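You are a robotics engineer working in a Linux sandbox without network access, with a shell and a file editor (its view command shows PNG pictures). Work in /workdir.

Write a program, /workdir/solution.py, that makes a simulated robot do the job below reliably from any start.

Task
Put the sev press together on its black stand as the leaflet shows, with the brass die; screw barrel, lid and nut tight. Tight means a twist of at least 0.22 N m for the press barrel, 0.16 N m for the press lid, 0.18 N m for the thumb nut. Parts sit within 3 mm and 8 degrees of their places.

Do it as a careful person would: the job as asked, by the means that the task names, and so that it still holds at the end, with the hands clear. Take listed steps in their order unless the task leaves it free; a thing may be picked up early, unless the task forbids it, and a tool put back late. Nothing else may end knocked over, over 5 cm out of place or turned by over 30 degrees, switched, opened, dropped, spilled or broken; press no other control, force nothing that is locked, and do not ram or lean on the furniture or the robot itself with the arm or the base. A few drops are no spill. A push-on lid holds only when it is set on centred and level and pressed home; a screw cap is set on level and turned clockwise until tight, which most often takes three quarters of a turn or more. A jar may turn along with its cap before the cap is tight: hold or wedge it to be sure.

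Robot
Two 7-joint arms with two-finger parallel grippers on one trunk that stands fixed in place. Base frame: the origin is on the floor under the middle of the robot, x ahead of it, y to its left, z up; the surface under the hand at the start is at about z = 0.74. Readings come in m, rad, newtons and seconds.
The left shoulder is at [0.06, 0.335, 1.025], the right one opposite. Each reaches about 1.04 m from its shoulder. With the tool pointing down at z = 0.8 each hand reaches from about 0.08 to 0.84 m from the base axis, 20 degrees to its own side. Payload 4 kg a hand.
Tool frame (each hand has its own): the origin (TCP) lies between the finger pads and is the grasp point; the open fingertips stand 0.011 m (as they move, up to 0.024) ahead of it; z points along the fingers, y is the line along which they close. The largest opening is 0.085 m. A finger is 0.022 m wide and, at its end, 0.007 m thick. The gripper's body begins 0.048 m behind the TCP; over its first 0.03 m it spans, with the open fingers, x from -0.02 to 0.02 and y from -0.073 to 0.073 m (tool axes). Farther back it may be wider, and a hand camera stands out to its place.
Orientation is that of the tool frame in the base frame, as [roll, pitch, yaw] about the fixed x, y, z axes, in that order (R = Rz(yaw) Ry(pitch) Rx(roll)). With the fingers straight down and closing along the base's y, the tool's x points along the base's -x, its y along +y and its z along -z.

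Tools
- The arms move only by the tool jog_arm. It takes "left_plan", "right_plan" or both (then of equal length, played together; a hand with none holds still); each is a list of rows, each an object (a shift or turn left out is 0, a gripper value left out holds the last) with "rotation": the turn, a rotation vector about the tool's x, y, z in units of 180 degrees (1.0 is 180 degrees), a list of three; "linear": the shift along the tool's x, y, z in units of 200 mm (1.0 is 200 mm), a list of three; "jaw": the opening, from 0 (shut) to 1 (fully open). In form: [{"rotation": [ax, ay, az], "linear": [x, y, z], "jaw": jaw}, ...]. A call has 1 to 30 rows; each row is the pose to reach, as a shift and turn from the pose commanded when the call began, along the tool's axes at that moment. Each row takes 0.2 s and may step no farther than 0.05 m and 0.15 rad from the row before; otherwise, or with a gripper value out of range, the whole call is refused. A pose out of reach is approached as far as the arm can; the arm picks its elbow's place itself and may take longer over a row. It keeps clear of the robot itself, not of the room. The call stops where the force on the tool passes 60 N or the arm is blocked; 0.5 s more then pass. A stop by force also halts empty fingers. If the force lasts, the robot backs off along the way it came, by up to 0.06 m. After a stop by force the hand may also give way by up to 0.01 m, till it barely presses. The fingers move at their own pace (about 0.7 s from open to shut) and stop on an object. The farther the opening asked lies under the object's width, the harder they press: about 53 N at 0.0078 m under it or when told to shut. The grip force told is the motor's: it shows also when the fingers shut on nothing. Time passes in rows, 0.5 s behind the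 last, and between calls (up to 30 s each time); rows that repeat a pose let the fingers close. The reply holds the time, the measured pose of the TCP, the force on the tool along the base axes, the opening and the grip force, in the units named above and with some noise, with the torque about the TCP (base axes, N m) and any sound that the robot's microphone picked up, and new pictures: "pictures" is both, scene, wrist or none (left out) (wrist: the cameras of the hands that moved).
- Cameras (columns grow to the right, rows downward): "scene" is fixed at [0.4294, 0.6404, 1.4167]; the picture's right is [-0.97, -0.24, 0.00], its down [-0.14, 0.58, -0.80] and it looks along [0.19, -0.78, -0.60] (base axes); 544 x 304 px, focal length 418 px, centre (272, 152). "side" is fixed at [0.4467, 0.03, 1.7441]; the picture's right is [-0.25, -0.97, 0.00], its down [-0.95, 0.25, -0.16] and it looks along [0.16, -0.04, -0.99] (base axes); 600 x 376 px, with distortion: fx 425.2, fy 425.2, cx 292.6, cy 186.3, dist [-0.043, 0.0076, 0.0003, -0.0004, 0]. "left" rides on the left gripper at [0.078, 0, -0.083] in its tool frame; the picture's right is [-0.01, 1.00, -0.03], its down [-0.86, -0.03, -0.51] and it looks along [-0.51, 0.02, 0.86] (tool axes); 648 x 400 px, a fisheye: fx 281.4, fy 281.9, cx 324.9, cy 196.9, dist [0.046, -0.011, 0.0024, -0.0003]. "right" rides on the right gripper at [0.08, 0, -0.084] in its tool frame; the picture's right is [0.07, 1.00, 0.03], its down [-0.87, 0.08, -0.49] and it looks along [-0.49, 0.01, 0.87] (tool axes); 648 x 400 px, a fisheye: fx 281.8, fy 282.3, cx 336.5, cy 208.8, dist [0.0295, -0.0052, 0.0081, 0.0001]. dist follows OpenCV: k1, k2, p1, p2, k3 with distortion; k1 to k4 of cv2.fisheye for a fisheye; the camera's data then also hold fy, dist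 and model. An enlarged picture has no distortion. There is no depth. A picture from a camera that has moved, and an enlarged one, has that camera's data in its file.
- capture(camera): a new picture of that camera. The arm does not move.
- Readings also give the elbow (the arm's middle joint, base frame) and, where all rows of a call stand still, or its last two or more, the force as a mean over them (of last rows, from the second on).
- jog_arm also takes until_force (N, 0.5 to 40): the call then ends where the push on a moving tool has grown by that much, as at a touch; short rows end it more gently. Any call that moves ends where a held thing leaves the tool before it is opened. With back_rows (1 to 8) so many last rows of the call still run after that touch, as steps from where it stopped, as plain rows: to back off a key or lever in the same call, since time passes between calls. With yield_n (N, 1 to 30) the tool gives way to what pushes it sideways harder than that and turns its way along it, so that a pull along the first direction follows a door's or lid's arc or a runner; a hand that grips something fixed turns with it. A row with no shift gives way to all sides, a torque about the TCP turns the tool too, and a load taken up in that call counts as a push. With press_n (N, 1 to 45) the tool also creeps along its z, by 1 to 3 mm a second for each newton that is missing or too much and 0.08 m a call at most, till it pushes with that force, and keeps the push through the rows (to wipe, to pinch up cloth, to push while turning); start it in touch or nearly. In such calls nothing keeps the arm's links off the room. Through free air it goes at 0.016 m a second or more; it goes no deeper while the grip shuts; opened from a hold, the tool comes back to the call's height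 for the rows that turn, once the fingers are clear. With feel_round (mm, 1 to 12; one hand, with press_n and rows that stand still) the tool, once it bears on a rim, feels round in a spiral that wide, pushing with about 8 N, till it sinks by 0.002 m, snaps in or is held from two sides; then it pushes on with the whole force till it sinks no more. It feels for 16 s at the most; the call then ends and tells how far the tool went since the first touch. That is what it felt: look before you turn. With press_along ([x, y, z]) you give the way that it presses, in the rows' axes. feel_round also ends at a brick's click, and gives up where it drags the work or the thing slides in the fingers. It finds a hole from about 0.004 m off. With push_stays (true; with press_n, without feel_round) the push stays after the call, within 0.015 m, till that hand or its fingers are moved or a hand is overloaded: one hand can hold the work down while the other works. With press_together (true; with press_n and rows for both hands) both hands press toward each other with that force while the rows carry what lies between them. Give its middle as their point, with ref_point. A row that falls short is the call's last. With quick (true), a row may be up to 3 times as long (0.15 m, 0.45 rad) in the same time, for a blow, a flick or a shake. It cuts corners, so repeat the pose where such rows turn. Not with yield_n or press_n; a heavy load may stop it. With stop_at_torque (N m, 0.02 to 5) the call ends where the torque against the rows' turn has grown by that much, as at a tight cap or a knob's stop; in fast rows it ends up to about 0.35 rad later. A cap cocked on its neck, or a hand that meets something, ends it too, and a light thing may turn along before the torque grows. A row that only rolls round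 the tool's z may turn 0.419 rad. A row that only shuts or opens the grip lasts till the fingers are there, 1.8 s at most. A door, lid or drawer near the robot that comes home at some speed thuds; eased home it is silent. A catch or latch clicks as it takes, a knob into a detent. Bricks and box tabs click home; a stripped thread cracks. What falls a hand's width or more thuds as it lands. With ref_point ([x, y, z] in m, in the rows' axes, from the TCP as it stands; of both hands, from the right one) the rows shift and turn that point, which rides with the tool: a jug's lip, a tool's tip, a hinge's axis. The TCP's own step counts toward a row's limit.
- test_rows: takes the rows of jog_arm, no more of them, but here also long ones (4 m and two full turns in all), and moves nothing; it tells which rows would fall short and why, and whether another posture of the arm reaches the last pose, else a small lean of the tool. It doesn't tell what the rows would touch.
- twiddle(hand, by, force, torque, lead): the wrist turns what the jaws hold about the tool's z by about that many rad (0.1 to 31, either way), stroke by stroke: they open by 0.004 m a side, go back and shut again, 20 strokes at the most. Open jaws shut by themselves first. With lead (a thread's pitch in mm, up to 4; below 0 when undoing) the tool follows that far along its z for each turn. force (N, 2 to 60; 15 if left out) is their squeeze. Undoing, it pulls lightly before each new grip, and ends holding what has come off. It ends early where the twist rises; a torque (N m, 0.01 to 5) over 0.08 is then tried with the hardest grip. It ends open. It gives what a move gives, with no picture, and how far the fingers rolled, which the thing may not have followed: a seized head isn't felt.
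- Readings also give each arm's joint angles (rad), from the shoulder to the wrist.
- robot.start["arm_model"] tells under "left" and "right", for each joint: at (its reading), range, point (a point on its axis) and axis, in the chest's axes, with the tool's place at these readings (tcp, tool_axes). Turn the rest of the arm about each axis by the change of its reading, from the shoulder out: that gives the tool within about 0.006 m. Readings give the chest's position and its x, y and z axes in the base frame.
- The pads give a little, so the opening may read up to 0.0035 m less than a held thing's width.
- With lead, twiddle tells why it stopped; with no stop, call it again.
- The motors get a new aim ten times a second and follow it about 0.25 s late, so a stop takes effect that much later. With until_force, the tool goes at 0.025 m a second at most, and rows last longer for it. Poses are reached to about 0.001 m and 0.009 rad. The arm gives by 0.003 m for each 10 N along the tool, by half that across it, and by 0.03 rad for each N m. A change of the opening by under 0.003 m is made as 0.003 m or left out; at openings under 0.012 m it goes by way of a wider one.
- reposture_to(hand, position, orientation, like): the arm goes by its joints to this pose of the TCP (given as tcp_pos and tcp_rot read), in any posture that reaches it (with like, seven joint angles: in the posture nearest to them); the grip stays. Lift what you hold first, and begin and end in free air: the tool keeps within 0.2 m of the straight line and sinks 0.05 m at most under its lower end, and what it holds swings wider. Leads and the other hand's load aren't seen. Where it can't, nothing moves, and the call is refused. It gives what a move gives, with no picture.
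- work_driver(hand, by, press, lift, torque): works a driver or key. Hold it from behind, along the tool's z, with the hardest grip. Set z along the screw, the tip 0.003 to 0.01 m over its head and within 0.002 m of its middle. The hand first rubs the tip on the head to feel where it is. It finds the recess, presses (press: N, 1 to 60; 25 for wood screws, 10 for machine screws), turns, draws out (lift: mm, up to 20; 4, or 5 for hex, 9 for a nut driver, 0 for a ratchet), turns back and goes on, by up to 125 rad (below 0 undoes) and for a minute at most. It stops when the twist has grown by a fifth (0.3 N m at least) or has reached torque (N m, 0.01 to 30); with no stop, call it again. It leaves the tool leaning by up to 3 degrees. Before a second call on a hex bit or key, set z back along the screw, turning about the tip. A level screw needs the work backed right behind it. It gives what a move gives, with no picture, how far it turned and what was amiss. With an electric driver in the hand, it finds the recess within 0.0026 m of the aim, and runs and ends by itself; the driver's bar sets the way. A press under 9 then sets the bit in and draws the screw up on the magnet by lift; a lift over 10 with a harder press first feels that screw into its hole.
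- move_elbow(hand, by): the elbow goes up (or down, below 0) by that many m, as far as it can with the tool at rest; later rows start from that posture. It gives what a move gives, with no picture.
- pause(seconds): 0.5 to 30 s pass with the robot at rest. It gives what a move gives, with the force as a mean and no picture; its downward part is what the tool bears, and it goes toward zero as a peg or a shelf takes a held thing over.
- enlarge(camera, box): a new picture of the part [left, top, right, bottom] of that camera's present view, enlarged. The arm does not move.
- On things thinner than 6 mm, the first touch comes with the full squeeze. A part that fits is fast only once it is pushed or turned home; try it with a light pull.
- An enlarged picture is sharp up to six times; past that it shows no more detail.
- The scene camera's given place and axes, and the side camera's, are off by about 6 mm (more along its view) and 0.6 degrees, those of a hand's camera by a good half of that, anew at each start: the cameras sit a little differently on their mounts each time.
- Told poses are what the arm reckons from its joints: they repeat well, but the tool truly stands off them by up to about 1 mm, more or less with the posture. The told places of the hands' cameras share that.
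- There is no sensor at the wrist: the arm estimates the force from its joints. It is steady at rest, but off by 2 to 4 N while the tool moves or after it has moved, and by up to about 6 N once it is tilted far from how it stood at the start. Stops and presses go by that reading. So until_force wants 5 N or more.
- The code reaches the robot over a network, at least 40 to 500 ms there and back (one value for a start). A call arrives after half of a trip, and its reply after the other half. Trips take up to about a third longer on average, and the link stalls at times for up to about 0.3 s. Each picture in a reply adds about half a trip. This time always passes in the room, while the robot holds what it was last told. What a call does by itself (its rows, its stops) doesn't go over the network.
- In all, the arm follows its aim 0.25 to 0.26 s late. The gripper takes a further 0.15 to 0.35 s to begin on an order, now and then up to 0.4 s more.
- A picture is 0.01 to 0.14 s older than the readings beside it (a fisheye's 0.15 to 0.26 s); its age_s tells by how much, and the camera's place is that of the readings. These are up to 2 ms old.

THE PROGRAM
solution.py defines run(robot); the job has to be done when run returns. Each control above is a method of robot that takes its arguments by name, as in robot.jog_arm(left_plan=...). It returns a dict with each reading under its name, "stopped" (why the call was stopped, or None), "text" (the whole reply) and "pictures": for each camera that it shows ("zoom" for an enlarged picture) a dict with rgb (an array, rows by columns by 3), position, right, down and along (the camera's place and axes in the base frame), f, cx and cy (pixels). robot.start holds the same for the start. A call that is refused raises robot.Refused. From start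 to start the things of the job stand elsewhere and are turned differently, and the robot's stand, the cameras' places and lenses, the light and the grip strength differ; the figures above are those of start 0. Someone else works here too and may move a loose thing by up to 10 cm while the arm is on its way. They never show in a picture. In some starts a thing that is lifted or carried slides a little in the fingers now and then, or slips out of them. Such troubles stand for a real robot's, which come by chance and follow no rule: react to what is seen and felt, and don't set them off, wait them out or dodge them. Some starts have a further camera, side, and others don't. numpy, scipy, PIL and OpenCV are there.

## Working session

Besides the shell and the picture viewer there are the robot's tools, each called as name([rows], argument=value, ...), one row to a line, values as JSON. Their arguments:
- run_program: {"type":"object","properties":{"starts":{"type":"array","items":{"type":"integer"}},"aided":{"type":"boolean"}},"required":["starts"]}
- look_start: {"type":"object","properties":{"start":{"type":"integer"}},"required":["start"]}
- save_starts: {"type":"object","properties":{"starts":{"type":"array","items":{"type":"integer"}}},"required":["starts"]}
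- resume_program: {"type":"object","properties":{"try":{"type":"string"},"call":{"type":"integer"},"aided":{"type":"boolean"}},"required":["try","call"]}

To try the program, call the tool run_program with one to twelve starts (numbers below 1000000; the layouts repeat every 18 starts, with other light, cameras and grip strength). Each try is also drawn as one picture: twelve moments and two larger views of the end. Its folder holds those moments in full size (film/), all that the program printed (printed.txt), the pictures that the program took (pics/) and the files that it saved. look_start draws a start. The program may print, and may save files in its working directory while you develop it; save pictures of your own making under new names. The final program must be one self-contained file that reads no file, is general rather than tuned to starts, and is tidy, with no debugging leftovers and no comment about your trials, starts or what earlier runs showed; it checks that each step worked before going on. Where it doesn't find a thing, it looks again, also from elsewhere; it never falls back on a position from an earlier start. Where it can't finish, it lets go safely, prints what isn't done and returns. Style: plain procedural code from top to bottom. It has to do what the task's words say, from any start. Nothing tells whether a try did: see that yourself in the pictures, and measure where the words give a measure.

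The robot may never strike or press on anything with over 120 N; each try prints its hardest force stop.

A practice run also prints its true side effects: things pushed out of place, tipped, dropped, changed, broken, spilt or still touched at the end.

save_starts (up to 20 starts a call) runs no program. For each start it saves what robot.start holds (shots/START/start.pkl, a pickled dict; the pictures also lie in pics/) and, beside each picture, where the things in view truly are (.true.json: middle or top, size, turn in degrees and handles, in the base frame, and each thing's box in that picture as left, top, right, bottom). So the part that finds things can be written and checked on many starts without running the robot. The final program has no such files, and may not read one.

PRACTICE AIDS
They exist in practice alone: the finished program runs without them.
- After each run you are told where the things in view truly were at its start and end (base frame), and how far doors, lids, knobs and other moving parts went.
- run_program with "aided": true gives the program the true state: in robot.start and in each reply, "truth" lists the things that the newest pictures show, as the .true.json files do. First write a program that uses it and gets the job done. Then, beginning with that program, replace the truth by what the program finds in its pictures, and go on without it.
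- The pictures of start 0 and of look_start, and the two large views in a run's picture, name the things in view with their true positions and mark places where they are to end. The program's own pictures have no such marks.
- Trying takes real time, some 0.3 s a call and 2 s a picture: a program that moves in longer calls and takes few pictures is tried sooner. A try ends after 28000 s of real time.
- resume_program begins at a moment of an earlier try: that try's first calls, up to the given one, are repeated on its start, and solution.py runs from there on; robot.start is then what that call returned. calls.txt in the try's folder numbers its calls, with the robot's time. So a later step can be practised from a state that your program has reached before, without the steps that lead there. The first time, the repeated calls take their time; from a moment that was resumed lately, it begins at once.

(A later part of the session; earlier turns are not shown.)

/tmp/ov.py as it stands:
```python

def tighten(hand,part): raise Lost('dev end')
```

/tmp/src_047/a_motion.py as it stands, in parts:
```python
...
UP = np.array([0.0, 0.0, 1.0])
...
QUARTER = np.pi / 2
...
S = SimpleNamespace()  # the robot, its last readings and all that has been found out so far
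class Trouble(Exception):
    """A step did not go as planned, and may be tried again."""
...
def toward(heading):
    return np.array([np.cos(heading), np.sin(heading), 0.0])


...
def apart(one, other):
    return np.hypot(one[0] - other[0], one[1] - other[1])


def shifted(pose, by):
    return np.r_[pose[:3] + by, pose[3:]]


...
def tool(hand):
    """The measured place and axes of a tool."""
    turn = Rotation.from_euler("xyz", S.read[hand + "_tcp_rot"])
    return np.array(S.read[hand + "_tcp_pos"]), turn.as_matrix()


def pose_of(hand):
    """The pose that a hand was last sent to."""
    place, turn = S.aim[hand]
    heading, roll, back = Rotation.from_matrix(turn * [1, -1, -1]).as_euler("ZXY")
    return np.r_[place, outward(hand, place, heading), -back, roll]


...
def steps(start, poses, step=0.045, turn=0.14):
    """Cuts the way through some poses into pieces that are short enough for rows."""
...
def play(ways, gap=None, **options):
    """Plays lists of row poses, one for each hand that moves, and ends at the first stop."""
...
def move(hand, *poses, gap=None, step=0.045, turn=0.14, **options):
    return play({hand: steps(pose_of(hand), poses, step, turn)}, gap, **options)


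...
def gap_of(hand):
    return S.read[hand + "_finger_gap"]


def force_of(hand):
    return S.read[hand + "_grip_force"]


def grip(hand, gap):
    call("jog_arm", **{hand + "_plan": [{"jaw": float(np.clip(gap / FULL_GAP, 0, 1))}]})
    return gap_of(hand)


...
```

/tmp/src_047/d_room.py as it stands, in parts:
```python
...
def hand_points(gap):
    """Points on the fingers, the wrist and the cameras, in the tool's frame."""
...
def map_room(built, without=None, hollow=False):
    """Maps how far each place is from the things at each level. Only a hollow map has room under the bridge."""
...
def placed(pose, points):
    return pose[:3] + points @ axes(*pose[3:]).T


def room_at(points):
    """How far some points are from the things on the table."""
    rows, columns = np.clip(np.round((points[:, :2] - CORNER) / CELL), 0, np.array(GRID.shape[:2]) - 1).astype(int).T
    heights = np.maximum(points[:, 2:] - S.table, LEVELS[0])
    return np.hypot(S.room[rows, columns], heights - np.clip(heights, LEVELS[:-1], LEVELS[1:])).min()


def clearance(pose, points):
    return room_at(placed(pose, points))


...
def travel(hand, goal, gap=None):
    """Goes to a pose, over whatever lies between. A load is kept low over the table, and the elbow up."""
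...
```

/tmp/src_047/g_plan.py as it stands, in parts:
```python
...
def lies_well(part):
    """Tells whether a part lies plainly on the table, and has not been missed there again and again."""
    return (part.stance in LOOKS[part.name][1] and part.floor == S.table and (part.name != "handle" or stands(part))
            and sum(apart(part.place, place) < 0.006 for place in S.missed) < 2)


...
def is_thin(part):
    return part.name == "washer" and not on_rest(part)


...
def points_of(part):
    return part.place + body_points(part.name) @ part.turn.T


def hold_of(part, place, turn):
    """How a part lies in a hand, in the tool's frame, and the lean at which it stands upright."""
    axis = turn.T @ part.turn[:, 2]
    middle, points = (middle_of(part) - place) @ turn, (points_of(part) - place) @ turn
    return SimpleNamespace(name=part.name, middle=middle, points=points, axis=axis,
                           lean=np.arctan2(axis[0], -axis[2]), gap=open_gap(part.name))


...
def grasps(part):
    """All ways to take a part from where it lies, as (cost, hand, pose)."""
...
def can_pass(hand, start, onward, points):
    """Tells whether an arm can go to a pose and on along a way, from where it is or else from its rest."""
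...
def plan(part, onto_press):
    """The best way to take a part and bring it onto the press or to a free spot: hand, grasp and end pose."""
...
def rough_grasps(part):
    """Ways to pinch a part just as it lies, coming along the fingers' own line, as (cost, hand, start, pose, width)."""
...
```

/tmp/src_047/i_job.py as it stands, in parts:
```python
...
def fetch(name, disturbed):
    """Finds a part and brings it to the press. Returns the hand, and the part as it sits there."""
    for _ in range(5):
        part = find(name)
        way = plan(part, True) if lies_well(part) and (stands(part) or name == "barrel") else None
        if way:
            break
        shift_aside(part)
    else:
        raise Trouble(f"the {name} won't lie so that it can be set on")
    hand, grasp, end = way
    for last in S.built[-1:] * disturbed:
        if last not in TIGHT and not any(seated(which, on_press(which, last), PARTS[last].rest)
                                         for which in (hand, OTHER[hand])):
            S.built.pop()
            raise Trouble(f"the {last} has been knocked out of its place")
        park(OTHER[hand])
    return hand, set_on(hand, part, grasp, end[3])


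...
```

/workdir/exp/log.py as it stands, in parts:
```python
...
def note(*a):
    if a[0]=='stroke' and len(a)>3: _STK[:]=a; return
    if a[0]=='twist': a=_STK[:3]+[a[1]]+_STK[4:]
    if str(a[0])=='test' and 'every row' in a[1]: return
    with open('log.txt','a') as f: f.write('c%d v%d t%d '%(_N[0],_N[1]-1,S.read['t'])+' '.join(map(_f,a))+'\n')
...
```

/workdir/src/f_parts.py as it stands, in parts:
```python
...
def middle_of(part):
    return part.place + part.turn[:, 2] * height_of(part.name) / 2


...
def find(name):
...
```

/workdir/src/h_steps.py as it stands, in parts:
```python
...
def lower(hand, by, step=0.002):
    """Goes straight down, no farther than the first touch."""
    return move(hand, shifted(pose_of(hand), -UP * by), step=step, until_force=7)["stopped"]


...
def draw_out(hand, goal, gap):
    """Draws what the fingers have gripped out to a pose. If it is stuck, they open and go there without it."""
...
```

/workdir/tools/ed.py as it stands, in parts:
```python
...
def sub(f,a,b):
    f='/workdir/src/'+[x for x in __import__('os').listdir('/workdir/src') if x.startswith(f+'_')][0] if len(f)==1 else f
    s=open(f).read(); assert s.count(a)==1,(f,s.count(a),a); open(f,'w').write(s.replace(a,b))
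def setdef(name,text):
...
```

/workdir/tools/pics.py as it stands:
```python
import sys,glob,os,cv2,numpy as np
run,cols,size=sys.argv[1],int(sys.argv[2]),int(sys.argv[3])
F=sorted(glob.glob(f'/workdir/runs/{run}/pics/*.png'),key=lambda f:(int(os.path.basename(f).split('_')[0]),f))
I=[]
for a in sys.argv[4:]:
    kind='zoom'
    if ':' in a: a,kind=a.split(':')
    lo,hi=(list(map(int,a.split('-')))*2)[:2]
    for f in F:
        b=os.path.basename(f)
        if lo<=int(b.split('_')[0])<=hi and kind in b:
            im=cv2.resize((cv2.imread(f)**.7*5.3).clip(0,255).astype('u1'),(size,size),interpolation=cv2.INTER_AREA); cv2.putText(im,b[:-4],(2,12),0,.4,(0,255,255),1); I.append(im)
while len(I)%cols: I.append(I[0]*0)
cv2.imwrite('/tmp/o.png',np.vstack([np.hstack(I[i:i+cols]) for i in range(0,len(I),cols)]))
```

View /workdir/runs/050_start248/film.png

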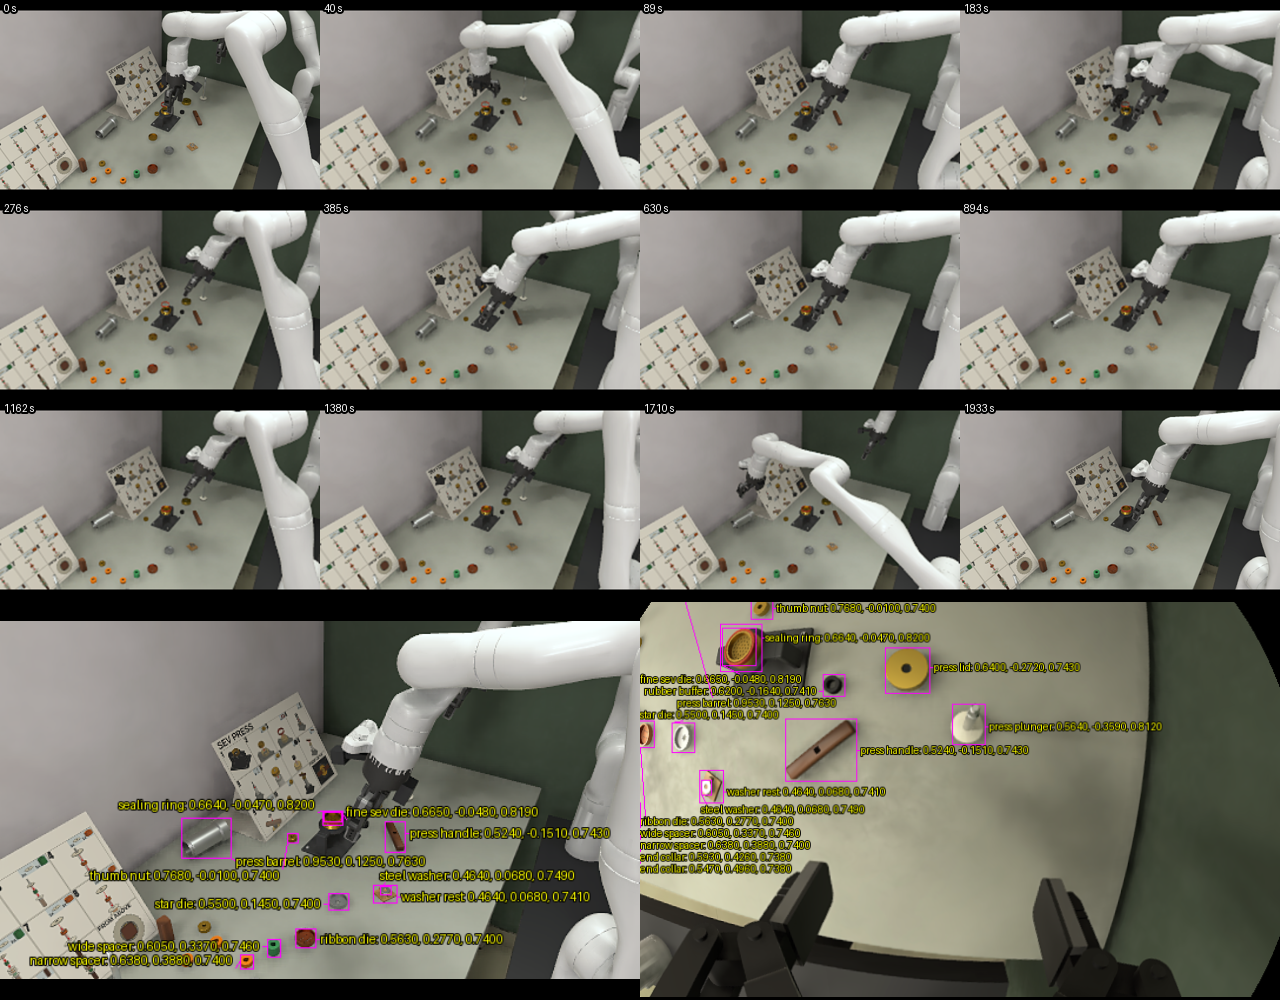

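```bash
cd /workdir && cp solution.py /tmp/solution_050.py && rm -rf /tmp/src_050 && cp -r src /tmp/src_050 && python tools/pics.py 050_start248 8 160 175-380; sed -n 1,195p src/d_room.py
```

```text
# ---------------------------------------------------------------- room for the hands

CELL = 0.002
CORNER = np.array([0.1, -0.7])
GRID = np.dstack([*np.meshgrid(CORNER[0] + CELL * np.arange(520), CORNER[1] + CELL * np.arange(760), indexing="ij"),
                  np.zeros((520, 760))])
COARSE = GRID[2::5, 2::5]
PATCH = GRID[:101, :101] - GRID[50, 50]
LEVELS = np.array([2, 11, 19, 28, 40, 52, 61, 72, 85, 110, 135, 160, 180, 200, 220, 235, 250, 900]) / 1000


def tip(gap):
    """How far the fingertips stand ahead of the TCP."""
    return np.interp(gap, [0, 0.025, 0.045, 0.06, 0.07, 0.085], [0.024, 0.0233, 0.0214, 0.0184, 0.0158, 0.0105])


def finger_boxes(gap):
    """Boxes round the fingers and the palm: half the width in x, then the ranges of y and z."""
    end, inner = tip(gap), gap / 2
    boxes = [(0.011, inner, inner + 0.007, end - 0.038, end),
             (0.008, inner + 0.007, inner + 0.015, end - 0.045, end - 0.018),
             (0.019, inner + 0.002, inner + 0.031, end - 0.062, end - 0.042),
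             (0.019, inner * 0.6, inner * 0.5 + 0.05, -0.062, end - 0.062),
             (0.02, 0, 0.064 + gap * 0.1, -0.085, -0.052)]
    return boxes + [(x, -y1, -y0, z0, z1) for x, y0, y1, z0, z1 in boxes]


def box_points(x0, x1, y0, y1, z0, z1, spacing):
    ticks = [np.linspace(low, high, int((high - low) / spacing) + 2) for low, high in ((x0, x1), (y0, y1), (z0, z1))]
    points = np.stack(np.meshgrid(*ticks, indexing="ij"), -1)
    skin = np.ones(points.shape[:3], bool)
    skin[1:-1, 1:-1, 1:-1] = False
    return points[skin]


def tube_points(radius, z0, z1, spacing):
    angle, z = np.meshgrid(np.arange(0, 2 * np.pi, spacing / radius), np.linspace(z0, z1, int((z1 - z0) / spacing) + 2))
    return np.stack([radius * np.cos(angle), radius * np.sin(angle), z], -1).reshape(-1, 3)


def hand_points(gap):
    """Points on the fingers, the wrist and the cameras, in the tool's frame."""
    fingers = [box_points(-box[0], *box, 0.009 if box[4] > -0.01 else 0.016) for box in finger_boxes(gap)]
    return np.vstack(fingers + [tube_points(0.041, -0.14, -0.08, 0.02), tube_points(0.048, -0.36, -0.14, 0.03),
                                box_points(0.066, 0.105, -0.018, 0.018, -0.118, -0.075, 0.02),
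                                box_points(-0.061, -0.04, -0.03, 0.03, -0.125, -0.074, 0.02),
                                box_points(0.04, 0.085, -0.047, 0.047, -0.19, -0.135, 0.03)])


def body_points(name):
    """Points on a part, in its own frame."""
    if name == "handle":
        return box_points(-0.011, 0.011, -0.06, 0.06, 0, 0.018, 0.012)
    section = np.array(SECTIONS[name]) / 1000
    return np.vstack([tube_points(max(radius, next_radius), height, next_height, 0.012)
                      for (radius, height), (next_radius, next_height) in zip(section, section[1:])
                      if next_height > height])


def fine(coarse):
    return cv2.resize(coarse.astype(np.float32), GRID.shape[1::-1])


def outside(offsets, size, twist, radius=None):
    """How far some offsets from its middle lie outside a rectangle with round corners."""
    radius = radius or min(size) / 2
    beyond = np.maximum(abs(offsets @ spin(twist))[..., :2] - np.array(size) / 2 + radius, 0)
    return np.hypot(beyond[..., 0], beyond[..., 1]) - radius


def off_plate(points):
    return outside(points - S.stand, (0.138, 0.108), S.long_side, 0.001)


def carve(views):
    """How high things may be at the most: no bare table shows through them in any view."""
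    heights, solid = np.zeros(GRID.shape[:2]), np.ones(GRID.shape[:2], bool)
    for low, high in zip(LEVELS, LEVELS[1:]):
        for view in views:
            solid &= read_at(view.bare * view.clear, fine(project(view, COARSE + UP * (S.table + low)))) < 0.5
        heights[solid] = high
    return heights


def press_blocks(built):
    """The stand and the parts on it as upright blocks, by name."""
    def block(size, bottom, top, along=0, across=0, twist=S.long_side):
        centre = S.stand + spin(twist) @ [along, across, 0] / 1000
        return SimpleNamespace(centre=centre, shape=(np.divide(size, 1000), twist, 0.001 * (size[0] != size[1])),
                               bottom=bottom / 1000, top=top / 1000)

    ahead = -27 * np.sign(np.sin(S.long_side))
    blocks = {"front": block((138, 54), 0, 8, across=-ahead), "back": block((138, 54), 0, 8, across=ahead),
              "bridge": block((122, 28), 61, 71), "disc": block((74, 74), 61, 71), "neck": block((54, 54), 71, 84),
              "leg": block((10, 28), 0, 71, along=56), "other leg": block((10, 28), 0, 71, along=-56),
              "barrel": block((60, 60), 71, 190), "plunger": block((14, 14), 190, 247),
              "lid": block((60, 60), 178, 196), "buffer": block((26, 26), 196, 210),
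              "handle": block((124, 24), 215, 233, twist=S.handle)}
    return {name: value for name, value in blocks.items() if name in built or name not in PARTS}


def map_room(built, without=None, hollow=False):
    """Maps how far each place is from the things at each level. Only a hollow map has room under the bridge."""
    heights = S.heights * (off_plate(GRID) > 0.01)
    if without:
        heights *= off_part(without) > (0.028 if on_rest(without) else 0.016)
        solid = cv2.morphologyEx((heights > 0).astype(np.uint8), cv2.MORPH_OPEN, disc(3))
        heights *= solid | (off_part(without) > 0.035)   # slivers beside it are its own shadow
    rows = np.arange(len(heights))[:, None] * CELL
    behind_bare = rows - np.maximum.accumulate(np.where(heights == 0, rows, -9), axis=0)
    heights = np.minimum(heights, 0.03 + 1.8 * behind_bare) * (behind_bare < 9)   # the leaflets lean back
    heights[off_walls(GRID) < 0.07] = LEVELS[-1]
    for part in S.lying.values():
        if not without or part.name != without.name:
            off, top = off_part(part), part.stance[1] + min(part.stance[1], height_of(part.name) / 2 + 0.02)
            if part.name == "plunger" and part.stance[0] == 0:
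                off += 0.013
            heights = np.maximum(heights, top * (off < 0))
    free = heights <= LEVELS[:-1, None, None]
    for block in press_blocks(built).values():
        levels = (LEVELS[:-1] < block.top) & (LEVELS[1:] > block.bottom * hollow)
        free[levels] &= outside(GRID - block.centre, *block.shape) > 0
    S.room = np.dstack([cv2.distanceTransform(level.astype(np.uint8), cv2.DIST_L2, 5) * CELL for level in free])


def placed(pose, points):
    return pose[:3] + points @ axes(*pose[3:]).T


def room_at(points):
    """How far some points are from the things on the table."""
    rows, columns = np.clip(np.round((points[:, :2] - CORNER) / CELL), 0, np.array(GRID.shape[:2]) - 1).astype(int).T
    heights = np.maximum(points[:, 2:] - S.table, LEVELS[0])
    return np.hypot(S.room[rows, columns], heights - np.clip(heights, LEVELS[:-1], LEVELS[1:])).min()


def clearance(pose, points):
    return room_at(placed(pose, points))


def route(hand, start, goal, points, low=False):
    """Row poses for a way that goes up, across and down, no higher than the things between ask for."""
    way = np.array([start] + steps(start, [goal], 0.03))
    if low:
        way[:, 2] = np.where(np.hypot(*(way[:, :3] - S.stand).T[:2]) < 0.13, way[:, 2].max(), way[:, 2].min())
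    for pose in way:
        pose[2] += max(S.table + 0.035 - placed(pose, points)[:, 2].min(), 0)
        while clearance(within_reach(hand, pose), points) < 0.02 and pose[2] < S.table + 0.42:
            pose[2] += 0.01
    heights = ndimage.maximum_filter1d(way[:, 2], 3)
    way[:, 2] = np.minimum(np.maximum.accumulate(heights), np.maximum.accumulate(heights[::-1])[::-1])
    return steps(start, [within_reach(hand, pose) for pose in steps(start, [*way, goal])[:-1]] + [goal, goal])


def riding(hand, gap):
    """Points on a hand and on what it holds."""
    hold = S.holds.get(hand)
    return np.vstack([hand_points(gap), hold.points]) if hold else hand_points(gap)


def travel(hand, goal, gap=None):
    """Goes to a pose, over whatever lies between. A load is kept low over the table, and the elbow up."""
    start, points = pose_of(hand), riding(hand, max(gap or 0, gap_of(hand)))
    way = route(hand, start, goal, points, low=hand in S.holds)
    if hand in S.holds and not can_follow(hand, way):
        way = route(hand, start, goal, points)
    for leg in np.array_split(way, 1 if hand in S.holds else 1 + int(np.linalg.norm((goal - start)[3:]) / 0.8)):
        if play({hand: leg}, gap)["stopped"]:
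            raise Trouble(f"the {hand} arm was stopped on its way: {S.read['stopped']}")
        if elbow_out(hand) > 0.07:
            raise_elbow(hand)
    # After a stop, the pose that the robot holds to may differ from the one that was read then.
    if np.linalg.norm(tool(hand)[0] - goal[:3]) > 0.002 or abs(tool(hand)[1] - axes(*goal[3:])).max() > 0.014:
        note("SHORT", (tool(hand)[0] - goal[:3]) * 1000, np.abs(tool(hand)[1] - axes(*goal[3:])).max())
        S.aim[hand] = tool(hand)
        move(hand, goal, goal)
        if np.linalg.norm(tool(hand)[0] - goal[:3]) > 0.03:
            raise Trouble(f"the {hand} arm fell short of its goal")


def at_rest(hand):
    return np.linalg.norm(pose_of(hand) - rest_pose(hand)) < 0.01


def park(hand, afresh=False):
    """Takes a hand out of the way, and untwists its arm if need be."""
    if afresh or not at_rest(hand):
        if play({hand: route(hand, pose_of(hand), rest_pose(hand), riding(hand, gap_of(hand)))})["stopped"]:
            raise Trouble(f"the {hand} arm was stopped on its way back: {S.read['stopped']}")
        joints = S.read[hand + "_joint angles"]
        twisted = abs(joints[0]) > 1.9 or max(abs(joints[4]), abs(joints[6])) > 1.4 or min(joints[1], joints[5]) < 0
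        if afresh or twisted or not -0.15 < elbow_out(hand) < 0.03:
            straighten(hand)
```

View /tmp/o.png

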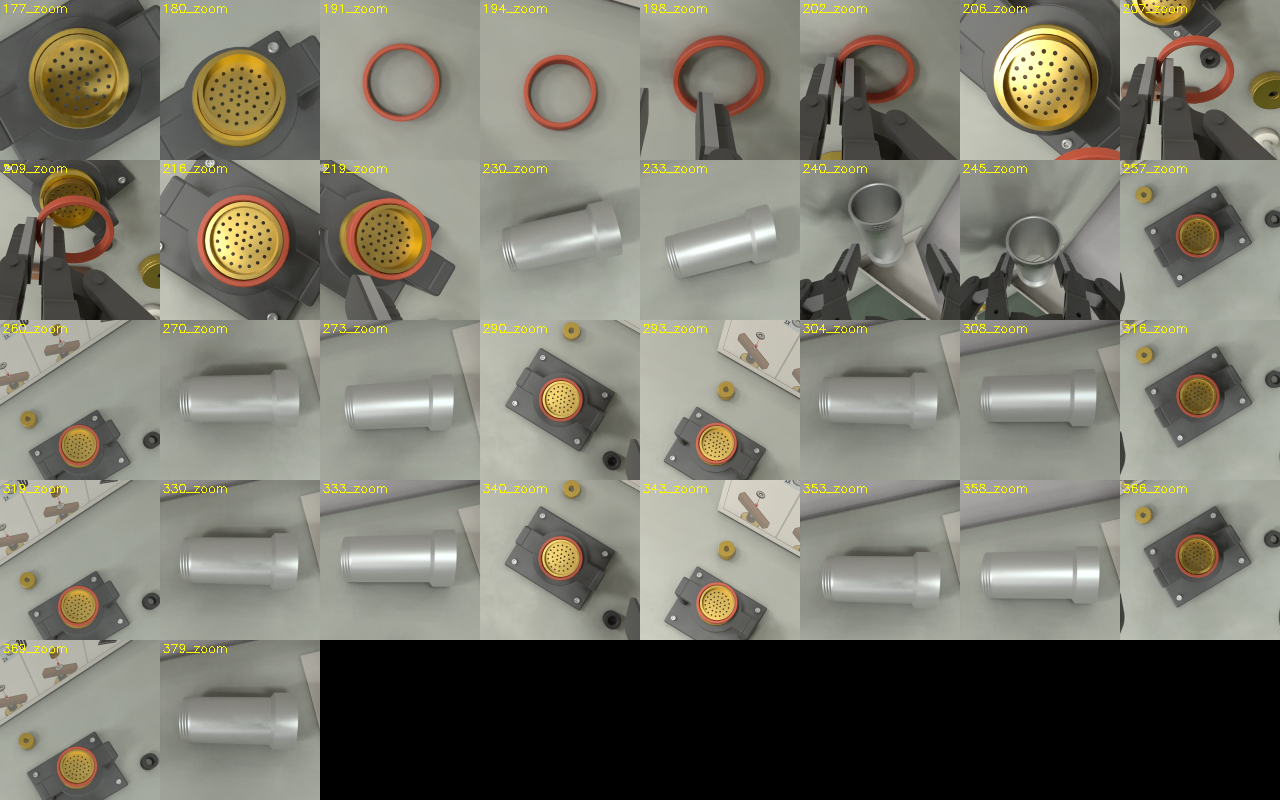

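```bash
cd /workdir && for s in 104 122 212 3002 14; do grep -H -A14 -E "plan barrel" runs/0[34]*_start$s/log.txt 2>/dev/null | grep -E "plan barrel|first|load barrel|  change|TROUBLE|touched" | cut -c6-210; done; sed -n '205,290p' runs/050_start248/calls.txt | awk '{printf "%s:%.1f%s ", $1,$2,substr($4,1,3)}'; python tools/pics.py 050_start248 3 430 233-245 273 308 333
```

```text
036_start104/log.txt:c520 v174 t1026 plan barrel True left 2.819 [0.89 0.2 0.78 1.58 -0.6 -0.5] [0.654 -0.059 0.9385 0.6348 1.019 0] 0.0213
036_start104/log.txt-c533 v176 t1042   first 0.4418 [2.47 -0.08 -1.92] -0.0021 0.0513 73.8
036_start104/log.txt-c536 v176 t1047 TROUBLE deliberate drop barrel
036_start104/log.txt:c560 v188 t1117 plan barrel False left 0.7551 [0.81 0.15 0.77 -2.98 -0.7 0] [0.42 0.22 0.77 -1.55 -0.7 0] 0.0196
036_start104/log.txt-c574 v190 t1134   first 0.5563 [-0.1474 0.216 0.6223] 0.0037 0.0504 65.6
036_start104/log.txt:c593 v200 t1195 plan barrel True left 1.622 [0.42 0.23 0.77 1.59 -0.8 0.25] [0.6582 -0.0514 0.9401 0.6348 0.825 0] 0.0619
036_start104/log.txt-c613 v204 t1219   first 0.8208 [0.0762 -0.0379 0.3598] -0.0023 0.0508 66
036_start104/log.txt-c618 v206 t1225 load barrel 0.8569 0.8636 0.0508 65.9
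036_start104/log.txt-c618 v206 t1225   change [-0.1311 0.2567 0.0337] -0.0017
039_start122/log.txt:c170 v85 t490 plan barrel True left 2.831 [0.89 0.2 0.78 1.58 -0.6 -0.5] [0.6554 -0.0579 0.9379 0.6364 1.017 0] 0.026
039_start122/log.txt-c182 v87 t510   first 0.3807 [1.82 0.24 -1.02] -0.0044 0.0513 72.3
039_start122/log.txt-c187 v89 t520 load barrel 0.3839 0.4604 0.0513 72.2
039_start122/log.txt-c187 v89 t520   change [1.3 0.65 0.4] 0.005
039_start122/log.txt:c286 v103 t723 plan barrel True left 1.745 [0.43 0.19 0.77 -1.63 -0.5 0] [0.67 -0.04 0.94 -1.76 1.13 0] 0.0451
039_start122/log.txt-c302 v107 t751   first 0.7091 [-0.1465 0.5976 -0.0475] -0.0004 0.0508 71.9
039_start122/log.txt-c307 v109 t759 load barrel 0.7529 0.7491 0.0504 71.1
039_start122/log.txt-c307 v109 t759   change [-0.4816 -0.3215 0.1226] -0.0078
044_start212/log.txt:c177 v85 t385 plan barrel True left 2.784 [0.89 0.2 0.78 1.58 -0.6 -0.5] [0.67 -0.03 0.94 -1.76 1.02 0] 0.0247
044_start212/log.txt-c191 v87 t402   first 0.7331 [0.5616 0.3839 0.8916] 0.0017 0.0505 89
044_start212/log.txt-c197 v89 t412 load barrel 0.7557 0.7535 0.0505 88.6
044_start212/log.txt-c197 v89 t412   change [-0.1329 -0.064 0.0133] 0.0005
031_start14/log.txt:c160 v83 t413 plan barrel True left 2.828 [0.89 0.2 0.78 1.58 -0.6 -0.5] [0.6544 -0.0589 0.9377 0.6355 1.018 0] 0.022
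031_start14/log.txt-c173 v85 t431 load barrel 0.3846 0.4739 0.0512 71.8
031_start14/log.txt-c173 v85 t431   first [-0.16 -0.13 -5.92] 0.1219
031_start14/log.txt-c177 v86 t438 load barrel 0.2274 0.5392 0.0504 66.4
031_start14/log.txt-c177 v86 t438   change [-2.99 -0.61 13.02] -0.0755
031_start14/log.txt:c213 v99 t529 plan barrel True right 2.229 [0.5608 -0.1029 0.7688 0.1686 -0 0] [0.66 -0.04 0.93 2.84 -1.67 0] 0.0145
031_start14/log.txt:c215 v99 t529 plan barrel True right 2.456 [0.5588 -0.1012 0.7684 0.1686 0.2 -0.25] [0.66 -0.05 0.93 2.84 -1.46 0] 0.0152
031_start14/log.txt:c217 v99 t529 plan barrel True right 2.469 [0.5599 -0.1031 0.7688 0.1686 0.1 0] [0.66 -0.04 0.93 2.84 -1.57 0] 0.0096
031_start14/log.txt:c219 v99 t529 plan barrel True right 2.497 [0.5596 -0.1011 0.7685 0.1686 0.1 -0.25] [0.66 -0.04 0.93 2.84 -1.57 0] 0.0177
031_start14/log.txt:c221 v99 t529 plan barrel True right 2.586 [0.558 -0.1014 0.7684 0.1686 0.3 -0.25] [0.66 -0.04 0.94 2.84 -1.36 0] 0.0116
031_start14/log.txt:c223 v99 t529 plan barrel True right 2.625 [0.5604 -0.1009 0.7686 0.1686 -0 -0.25] [0.66 -0.04 0.93 2.84 -1.67 0] 0.0181
031_start14/log.txt:c225 v99 t529 plan barrel True right 2.671 [0.557 -0.0999 0.7763 0.1686 0.4 -0.5] [0.65 -0.06 0.94 -1.96 -1.26 0] 0.0186
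031_start14/log.txt-c233 v101 t545 load barrel 0.4527 0.4979 0.0508 71.4
031_start14/log.txt-c233 v101 t545   first [1.71 -0.04 -3.96] -0.0256
031_start14/log.txt-c234 v101 t545 TROUBLE row 5 steps farther than a row can; nothing moved
031_start14/log.txt:c254 v111 t609 plan barrel True right 1.203 [0.4 -0.21 0.77 1.43 -0.8 0] [0.6604 -0.042 0.9393 -0.9594 0.8256 0] 0.0168
031_start14/log.txt-c265 v113 t624 load barrel 0.7151 0.715 0.05 57.1
031_start14/log.txt-c265 v113 t624   first [0.1922 0.1832 0.5427] -0.0023
031_start14/log.txt-c267 v113 t627 TROUBLE the right arm was stopped on its way: stopped in row 9 (right hand): the held thing left the tool; the commanded pose is now the measured one
032_start14/log.txt:c240 v104 t586 plan barrel True left 2.83 [0.89 0.2 0.78 1.58 -0.6 -0.5] [0.6544 -0.0589 0.9382 0.6356 1.018 0] 0.0244
032_start14/log.txt-c253 v106 t604   first 0.4823 [2.62 -0.23 -1.52] -0.0037 0.0512 72.4
032_start14/log.txt-c258 v108 t612 load barrel 0.5964 0.5489 0.0504 67.4
032_start14/log.txt-c258 v108 t612   change [2.61 -0.45 0.18] 0
205:433.6jog 206:435.6jog 207:435.7enl 208:436.9jog 209:438.5jog 210:440.4jog 211:440.5enl 212:440.9tes 213:443.5jog 214:444.9jog 215:449.1rep 216:450.3jog 217:454.4jog 218:457.3rep 219:457.6tes 220:461.6jog 221:463.9mov 222:464.0enl 223:464.2tes 224:466.0jog 225:466.1enl 226:471.1jog 227:473.0jog 228:475.6jog 229:477.7jog 230:479.8jog 231:505.6jog 232:505.7tes 233:509.8jog 234:509.9enl 235:510.1tes 236:512.2jog 237:512.3enl 238:514.6tes 239:514.7tes 240:517.2jog 241:519.2jog 242:521.0jog 243:525.3jog 244:527.2jog 245:530.0jog 246:531.4jog 247:534.9rep 248:536.3jog 249:541.1jog 250:544.3rep 251:544.6tes 252:548.2jog 253:548.3enl 254:548.5tes 255:550.3jog 256:550.4enl 257:555.4jog 258:557.2jog 259:559.6jog 260:562.3jog 261:565.2jog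 262:592.2jog 263:592.3tes 264:596.3jog 265:596.4enl 266:596.6tes 267:598.9jog 268:601.5mov 269:601.6enl 270:605.6jog 271:609.4rep 272:613.0jog 273:616.4rep 274:616.7tes 275:620.3jog 276:622.6mov 277:622.7enl 278:622.9tes 279:624.7jog 280:624.8enl 281:630.0jog 282:631.9jog 283:634.4jog 284:636.5jog 285:638.8jog 286:666.0jog 287:666.1tes 288:670.2jog 289:670.3enl 290:670.5tes 
```

View /tmp/o.png

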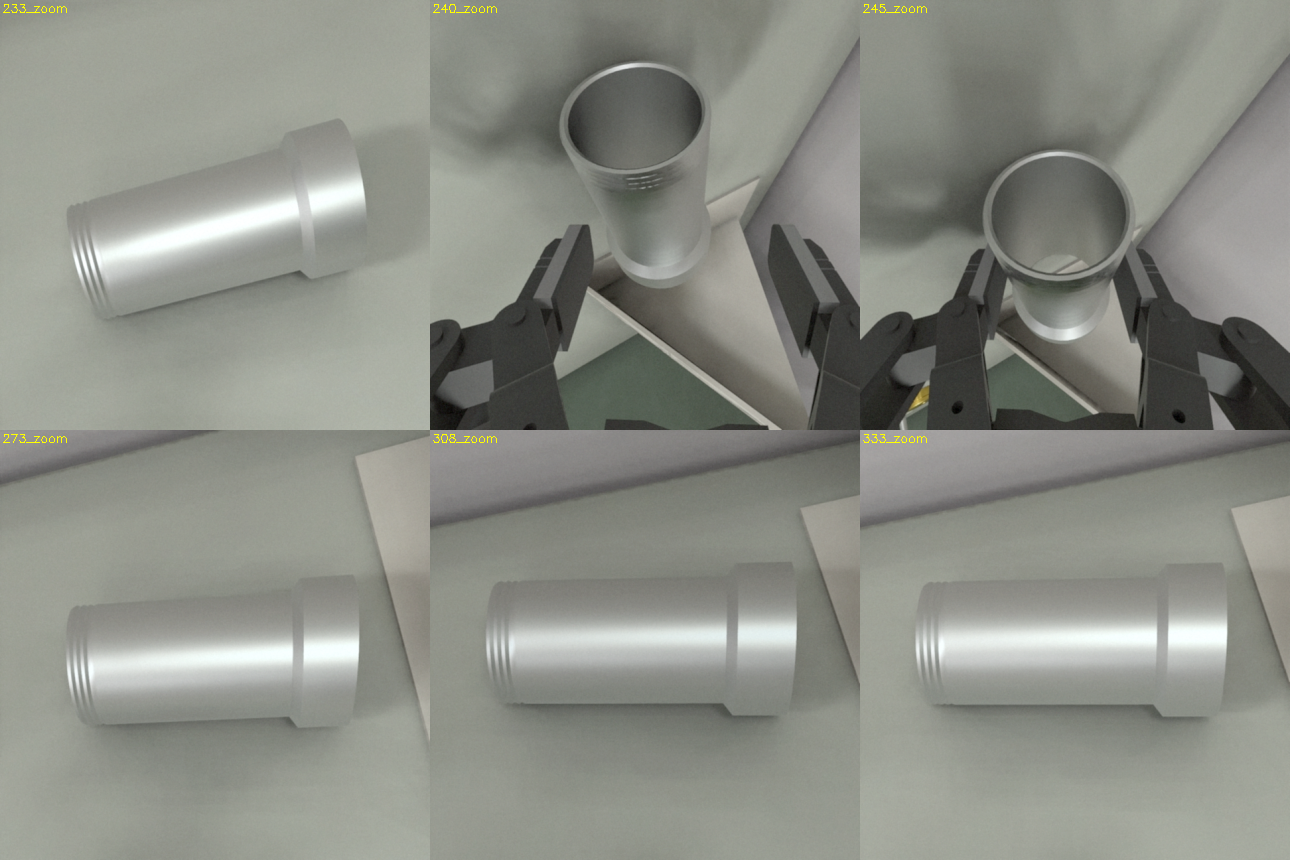

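```bash
cd /workdir && grep -H "plan barrel" runs/0{39,40,41,43,44}*/log.txt | grep -E " -?0.5\] \[" | cut -c6-130; cat > /tmp/e.py <<'EOF'
exec(open('/workdir/tools/ed.py').read())
setdef('snatch','''def straddle(part, ways):
    """Brings the open fingers round a part, by the first rough grasp that can be made. Returns hand, start, width."""
    for _, hand, start, pose, width in ways[:40]:
        points, way = hand_points(width + 0.012), steps(start, [pose], 0.005)
        note("snatch", part.name, hand, pose, width, clearance(start, points))
        if clearance(start, points) > 0.004 and can_pass(hand, start, way, points):
            S.tried.append(pose)
            travel(hand, start, width + 0.012)
            if play({hand: way}, until_force=7)["stopped"] or is_thin(part) and lower(hand, 0.006, 0.001):
                move(hand, shifted(pose_of(hand), UP * 0.0002))
            note("  at", (tool(hand)[0] - pose[:3]) * 1000, bool(S.read["stopped"]))
            if np.linalg.norm(tool(hand)[0] - pose[:3]) > 0.015:
                move(hand, start, step=0.01)
                raise Trouble(f"the fingers met something on their way to the {part.name}")
            return hand, start, width
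    S.hemmed += [name for name, other in S.lying.items()
                 if name != part.name and apart(middle_of(other), part.place) < 0.17]
    raise Trouble(f"there is no way to take the {part.name}")


def snatch(part):
    """Pinches a part that lies awkwardly, and draws it out. Returns the hand that has it."""
    hand, start, width = straddle(part, rough_grasps(part))
    soft = part.name == "buffer" or part.name == "ring" and width > 0.045
    gap = grip(hand, width * (0.7 if soft else 0.2))
    hold = hold_of(part, *tool(hand))
    hold.gap = max(width, gap) + 0.012
    note("  gap", gap, S.read[hand + "_grip_force"])
    draw_out(hand, start, hold.gap)
    if gap_of(hand) < 0.001 or not soft and force_of(hand) < 3:
        raise Trouble(f"the fingers missed the {part.name}")
    S.holds[hand] = hold
    return hand


def draw_nearer(part):
    """Draws a lying barrel that only the fingertips would get round along the table. Tells whether it did."""
    def drawn(pose):
        return toward(pose[3] - QUARTER) * np.sign(pose[5]) * 0.07

    def free(pose, width):
        points = np.vstack([points_of(part), placed(pose, hand_points(width))])
        return all(room_at(points + drawn(pose) * share) > 0.004 for share in (0.3, 0.55, 0.8, 1.05))

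    ways = rough_grasps(part)
    map_room(S.built, part)
    ways = [way for way in ways if way[3][5] and free(*way[3:])]
    if not ways or any(abs(pose[5]) < 0.4 for _, _, pose in grasps(part)):
        return False
    map_room(S.built)
    hand, start, width = straddle(part, ways)
    grip(hand, width)
    pose = pose_of(hand)
    move(hand, shifted(pose, drawn(pose)), step=0.005, until_force=15)
    note("drawn", (tool(hand)[0] - pose[:3]) * 1000, S.read["stopped"], gap_of(hand), force_of(hand), S.read[hand + "_ft_force"])
    grip(hand, width + 0.012)
    move(hand, pose_of(hand) + start - pose, step=0.01)
    return True
''')
sub('i','''        part = find(name)
        way = plan(part, True)''','''        part = find(name)
        if name == "barrel" and lies_well(part) and draw_nearer(part):
            continue
        way = plan(part, True)''')
sub('i','for _ in range(5):\n        part = find','for _ in range(6):\n        part = find')
EOF
python /tmp/e.py && ./mk.sh exp/log.py /tmp/ov.py && diff /tmp/src_050/i_job.py src/i_job.py; sed -n '/^def draw_nearer/,/^def downward/p' src/h_steps.py | tail -12
```

```text
039_start121/log.txt:c149 v73 t406 plan barrel True left 2.865 [0.6523 0.2078 0.7761 0.1522 -0.4 -0.5] [0.67 0.07 0.94 1.01 1
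039_start121/log.txt:c155 v73 t416 plan barrel True left 2.879 [0.6523 0.2078 0.7761 0.1522 -0.4 -0.5] [0.67 0.1 0.94 -1.79 1
039_start122/log.txt:c170 v85 t490 plan barrel True left 2.831 [0.89 0.2 0.78 1.58 -0.6 -0.5] [0.6554 -0.0579 0.9379 0.6364 1
043_start207/log.txt:c148 v73 t354 plan barrel True left 2.304 [0.7555 0.2795 0.7769 1.16 -0.7 -0.5] [0.68 0.07 0.94 -1.83 0.
044_start211/log.txt:c154 v73 t335 plan barrel True left 2.809 [0.644 0.2097 0.7767 0.1496 -0.4 -0.5] [0.68 0.1 0.94 -1.79 1.
044_start211/log.txt:c192 v87 t419 plan barrel True left 3.17 [0.6532 0.197 0.7768 0.2377 -0.4 -0.5] [0.68 0.1 0.94 -1.79 1.2
044_start212/log.txt:c177 v85 t385 plan barrel True left 2.784 [0.89 0.2 0.78 1.58 -0.6 -0.5] [0.67 -0.03 0.94 -1.76 1.02 0] 
044_start225/log.txt:c147 v73 t379 plan barrel True left 2.3 [0.7535 0.2847 0.7771 1.157 -0.7 -0.5] [0.68 0.07 0.94 -1.82 0.9
100c100
<     for _ in range(5):
---
>     for _ in range(6):
101a102,103
>         if name == "barrel" and lies_well(part) and draw_nearer(part):
>             continue
    move(hand, shifted(pose, drawn(pose)), step=0.005, until_force=15)
    note("drawn", (tool(hand)[0] - pose[:3]) * 1000, S.read["stopped"], gap_of(hand), force_of(hand), S.read[hand + "_ft_force"])
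    grip(hand, width + 0.012)
    move(hand, pose_of(hand) + start - pose, step=0.01)
    return True


def foot_height(hand):
    return load_at(S.holds[hand], *tool(hand))[0][2] - S.axis[hand][2]


def downward(hand):
```

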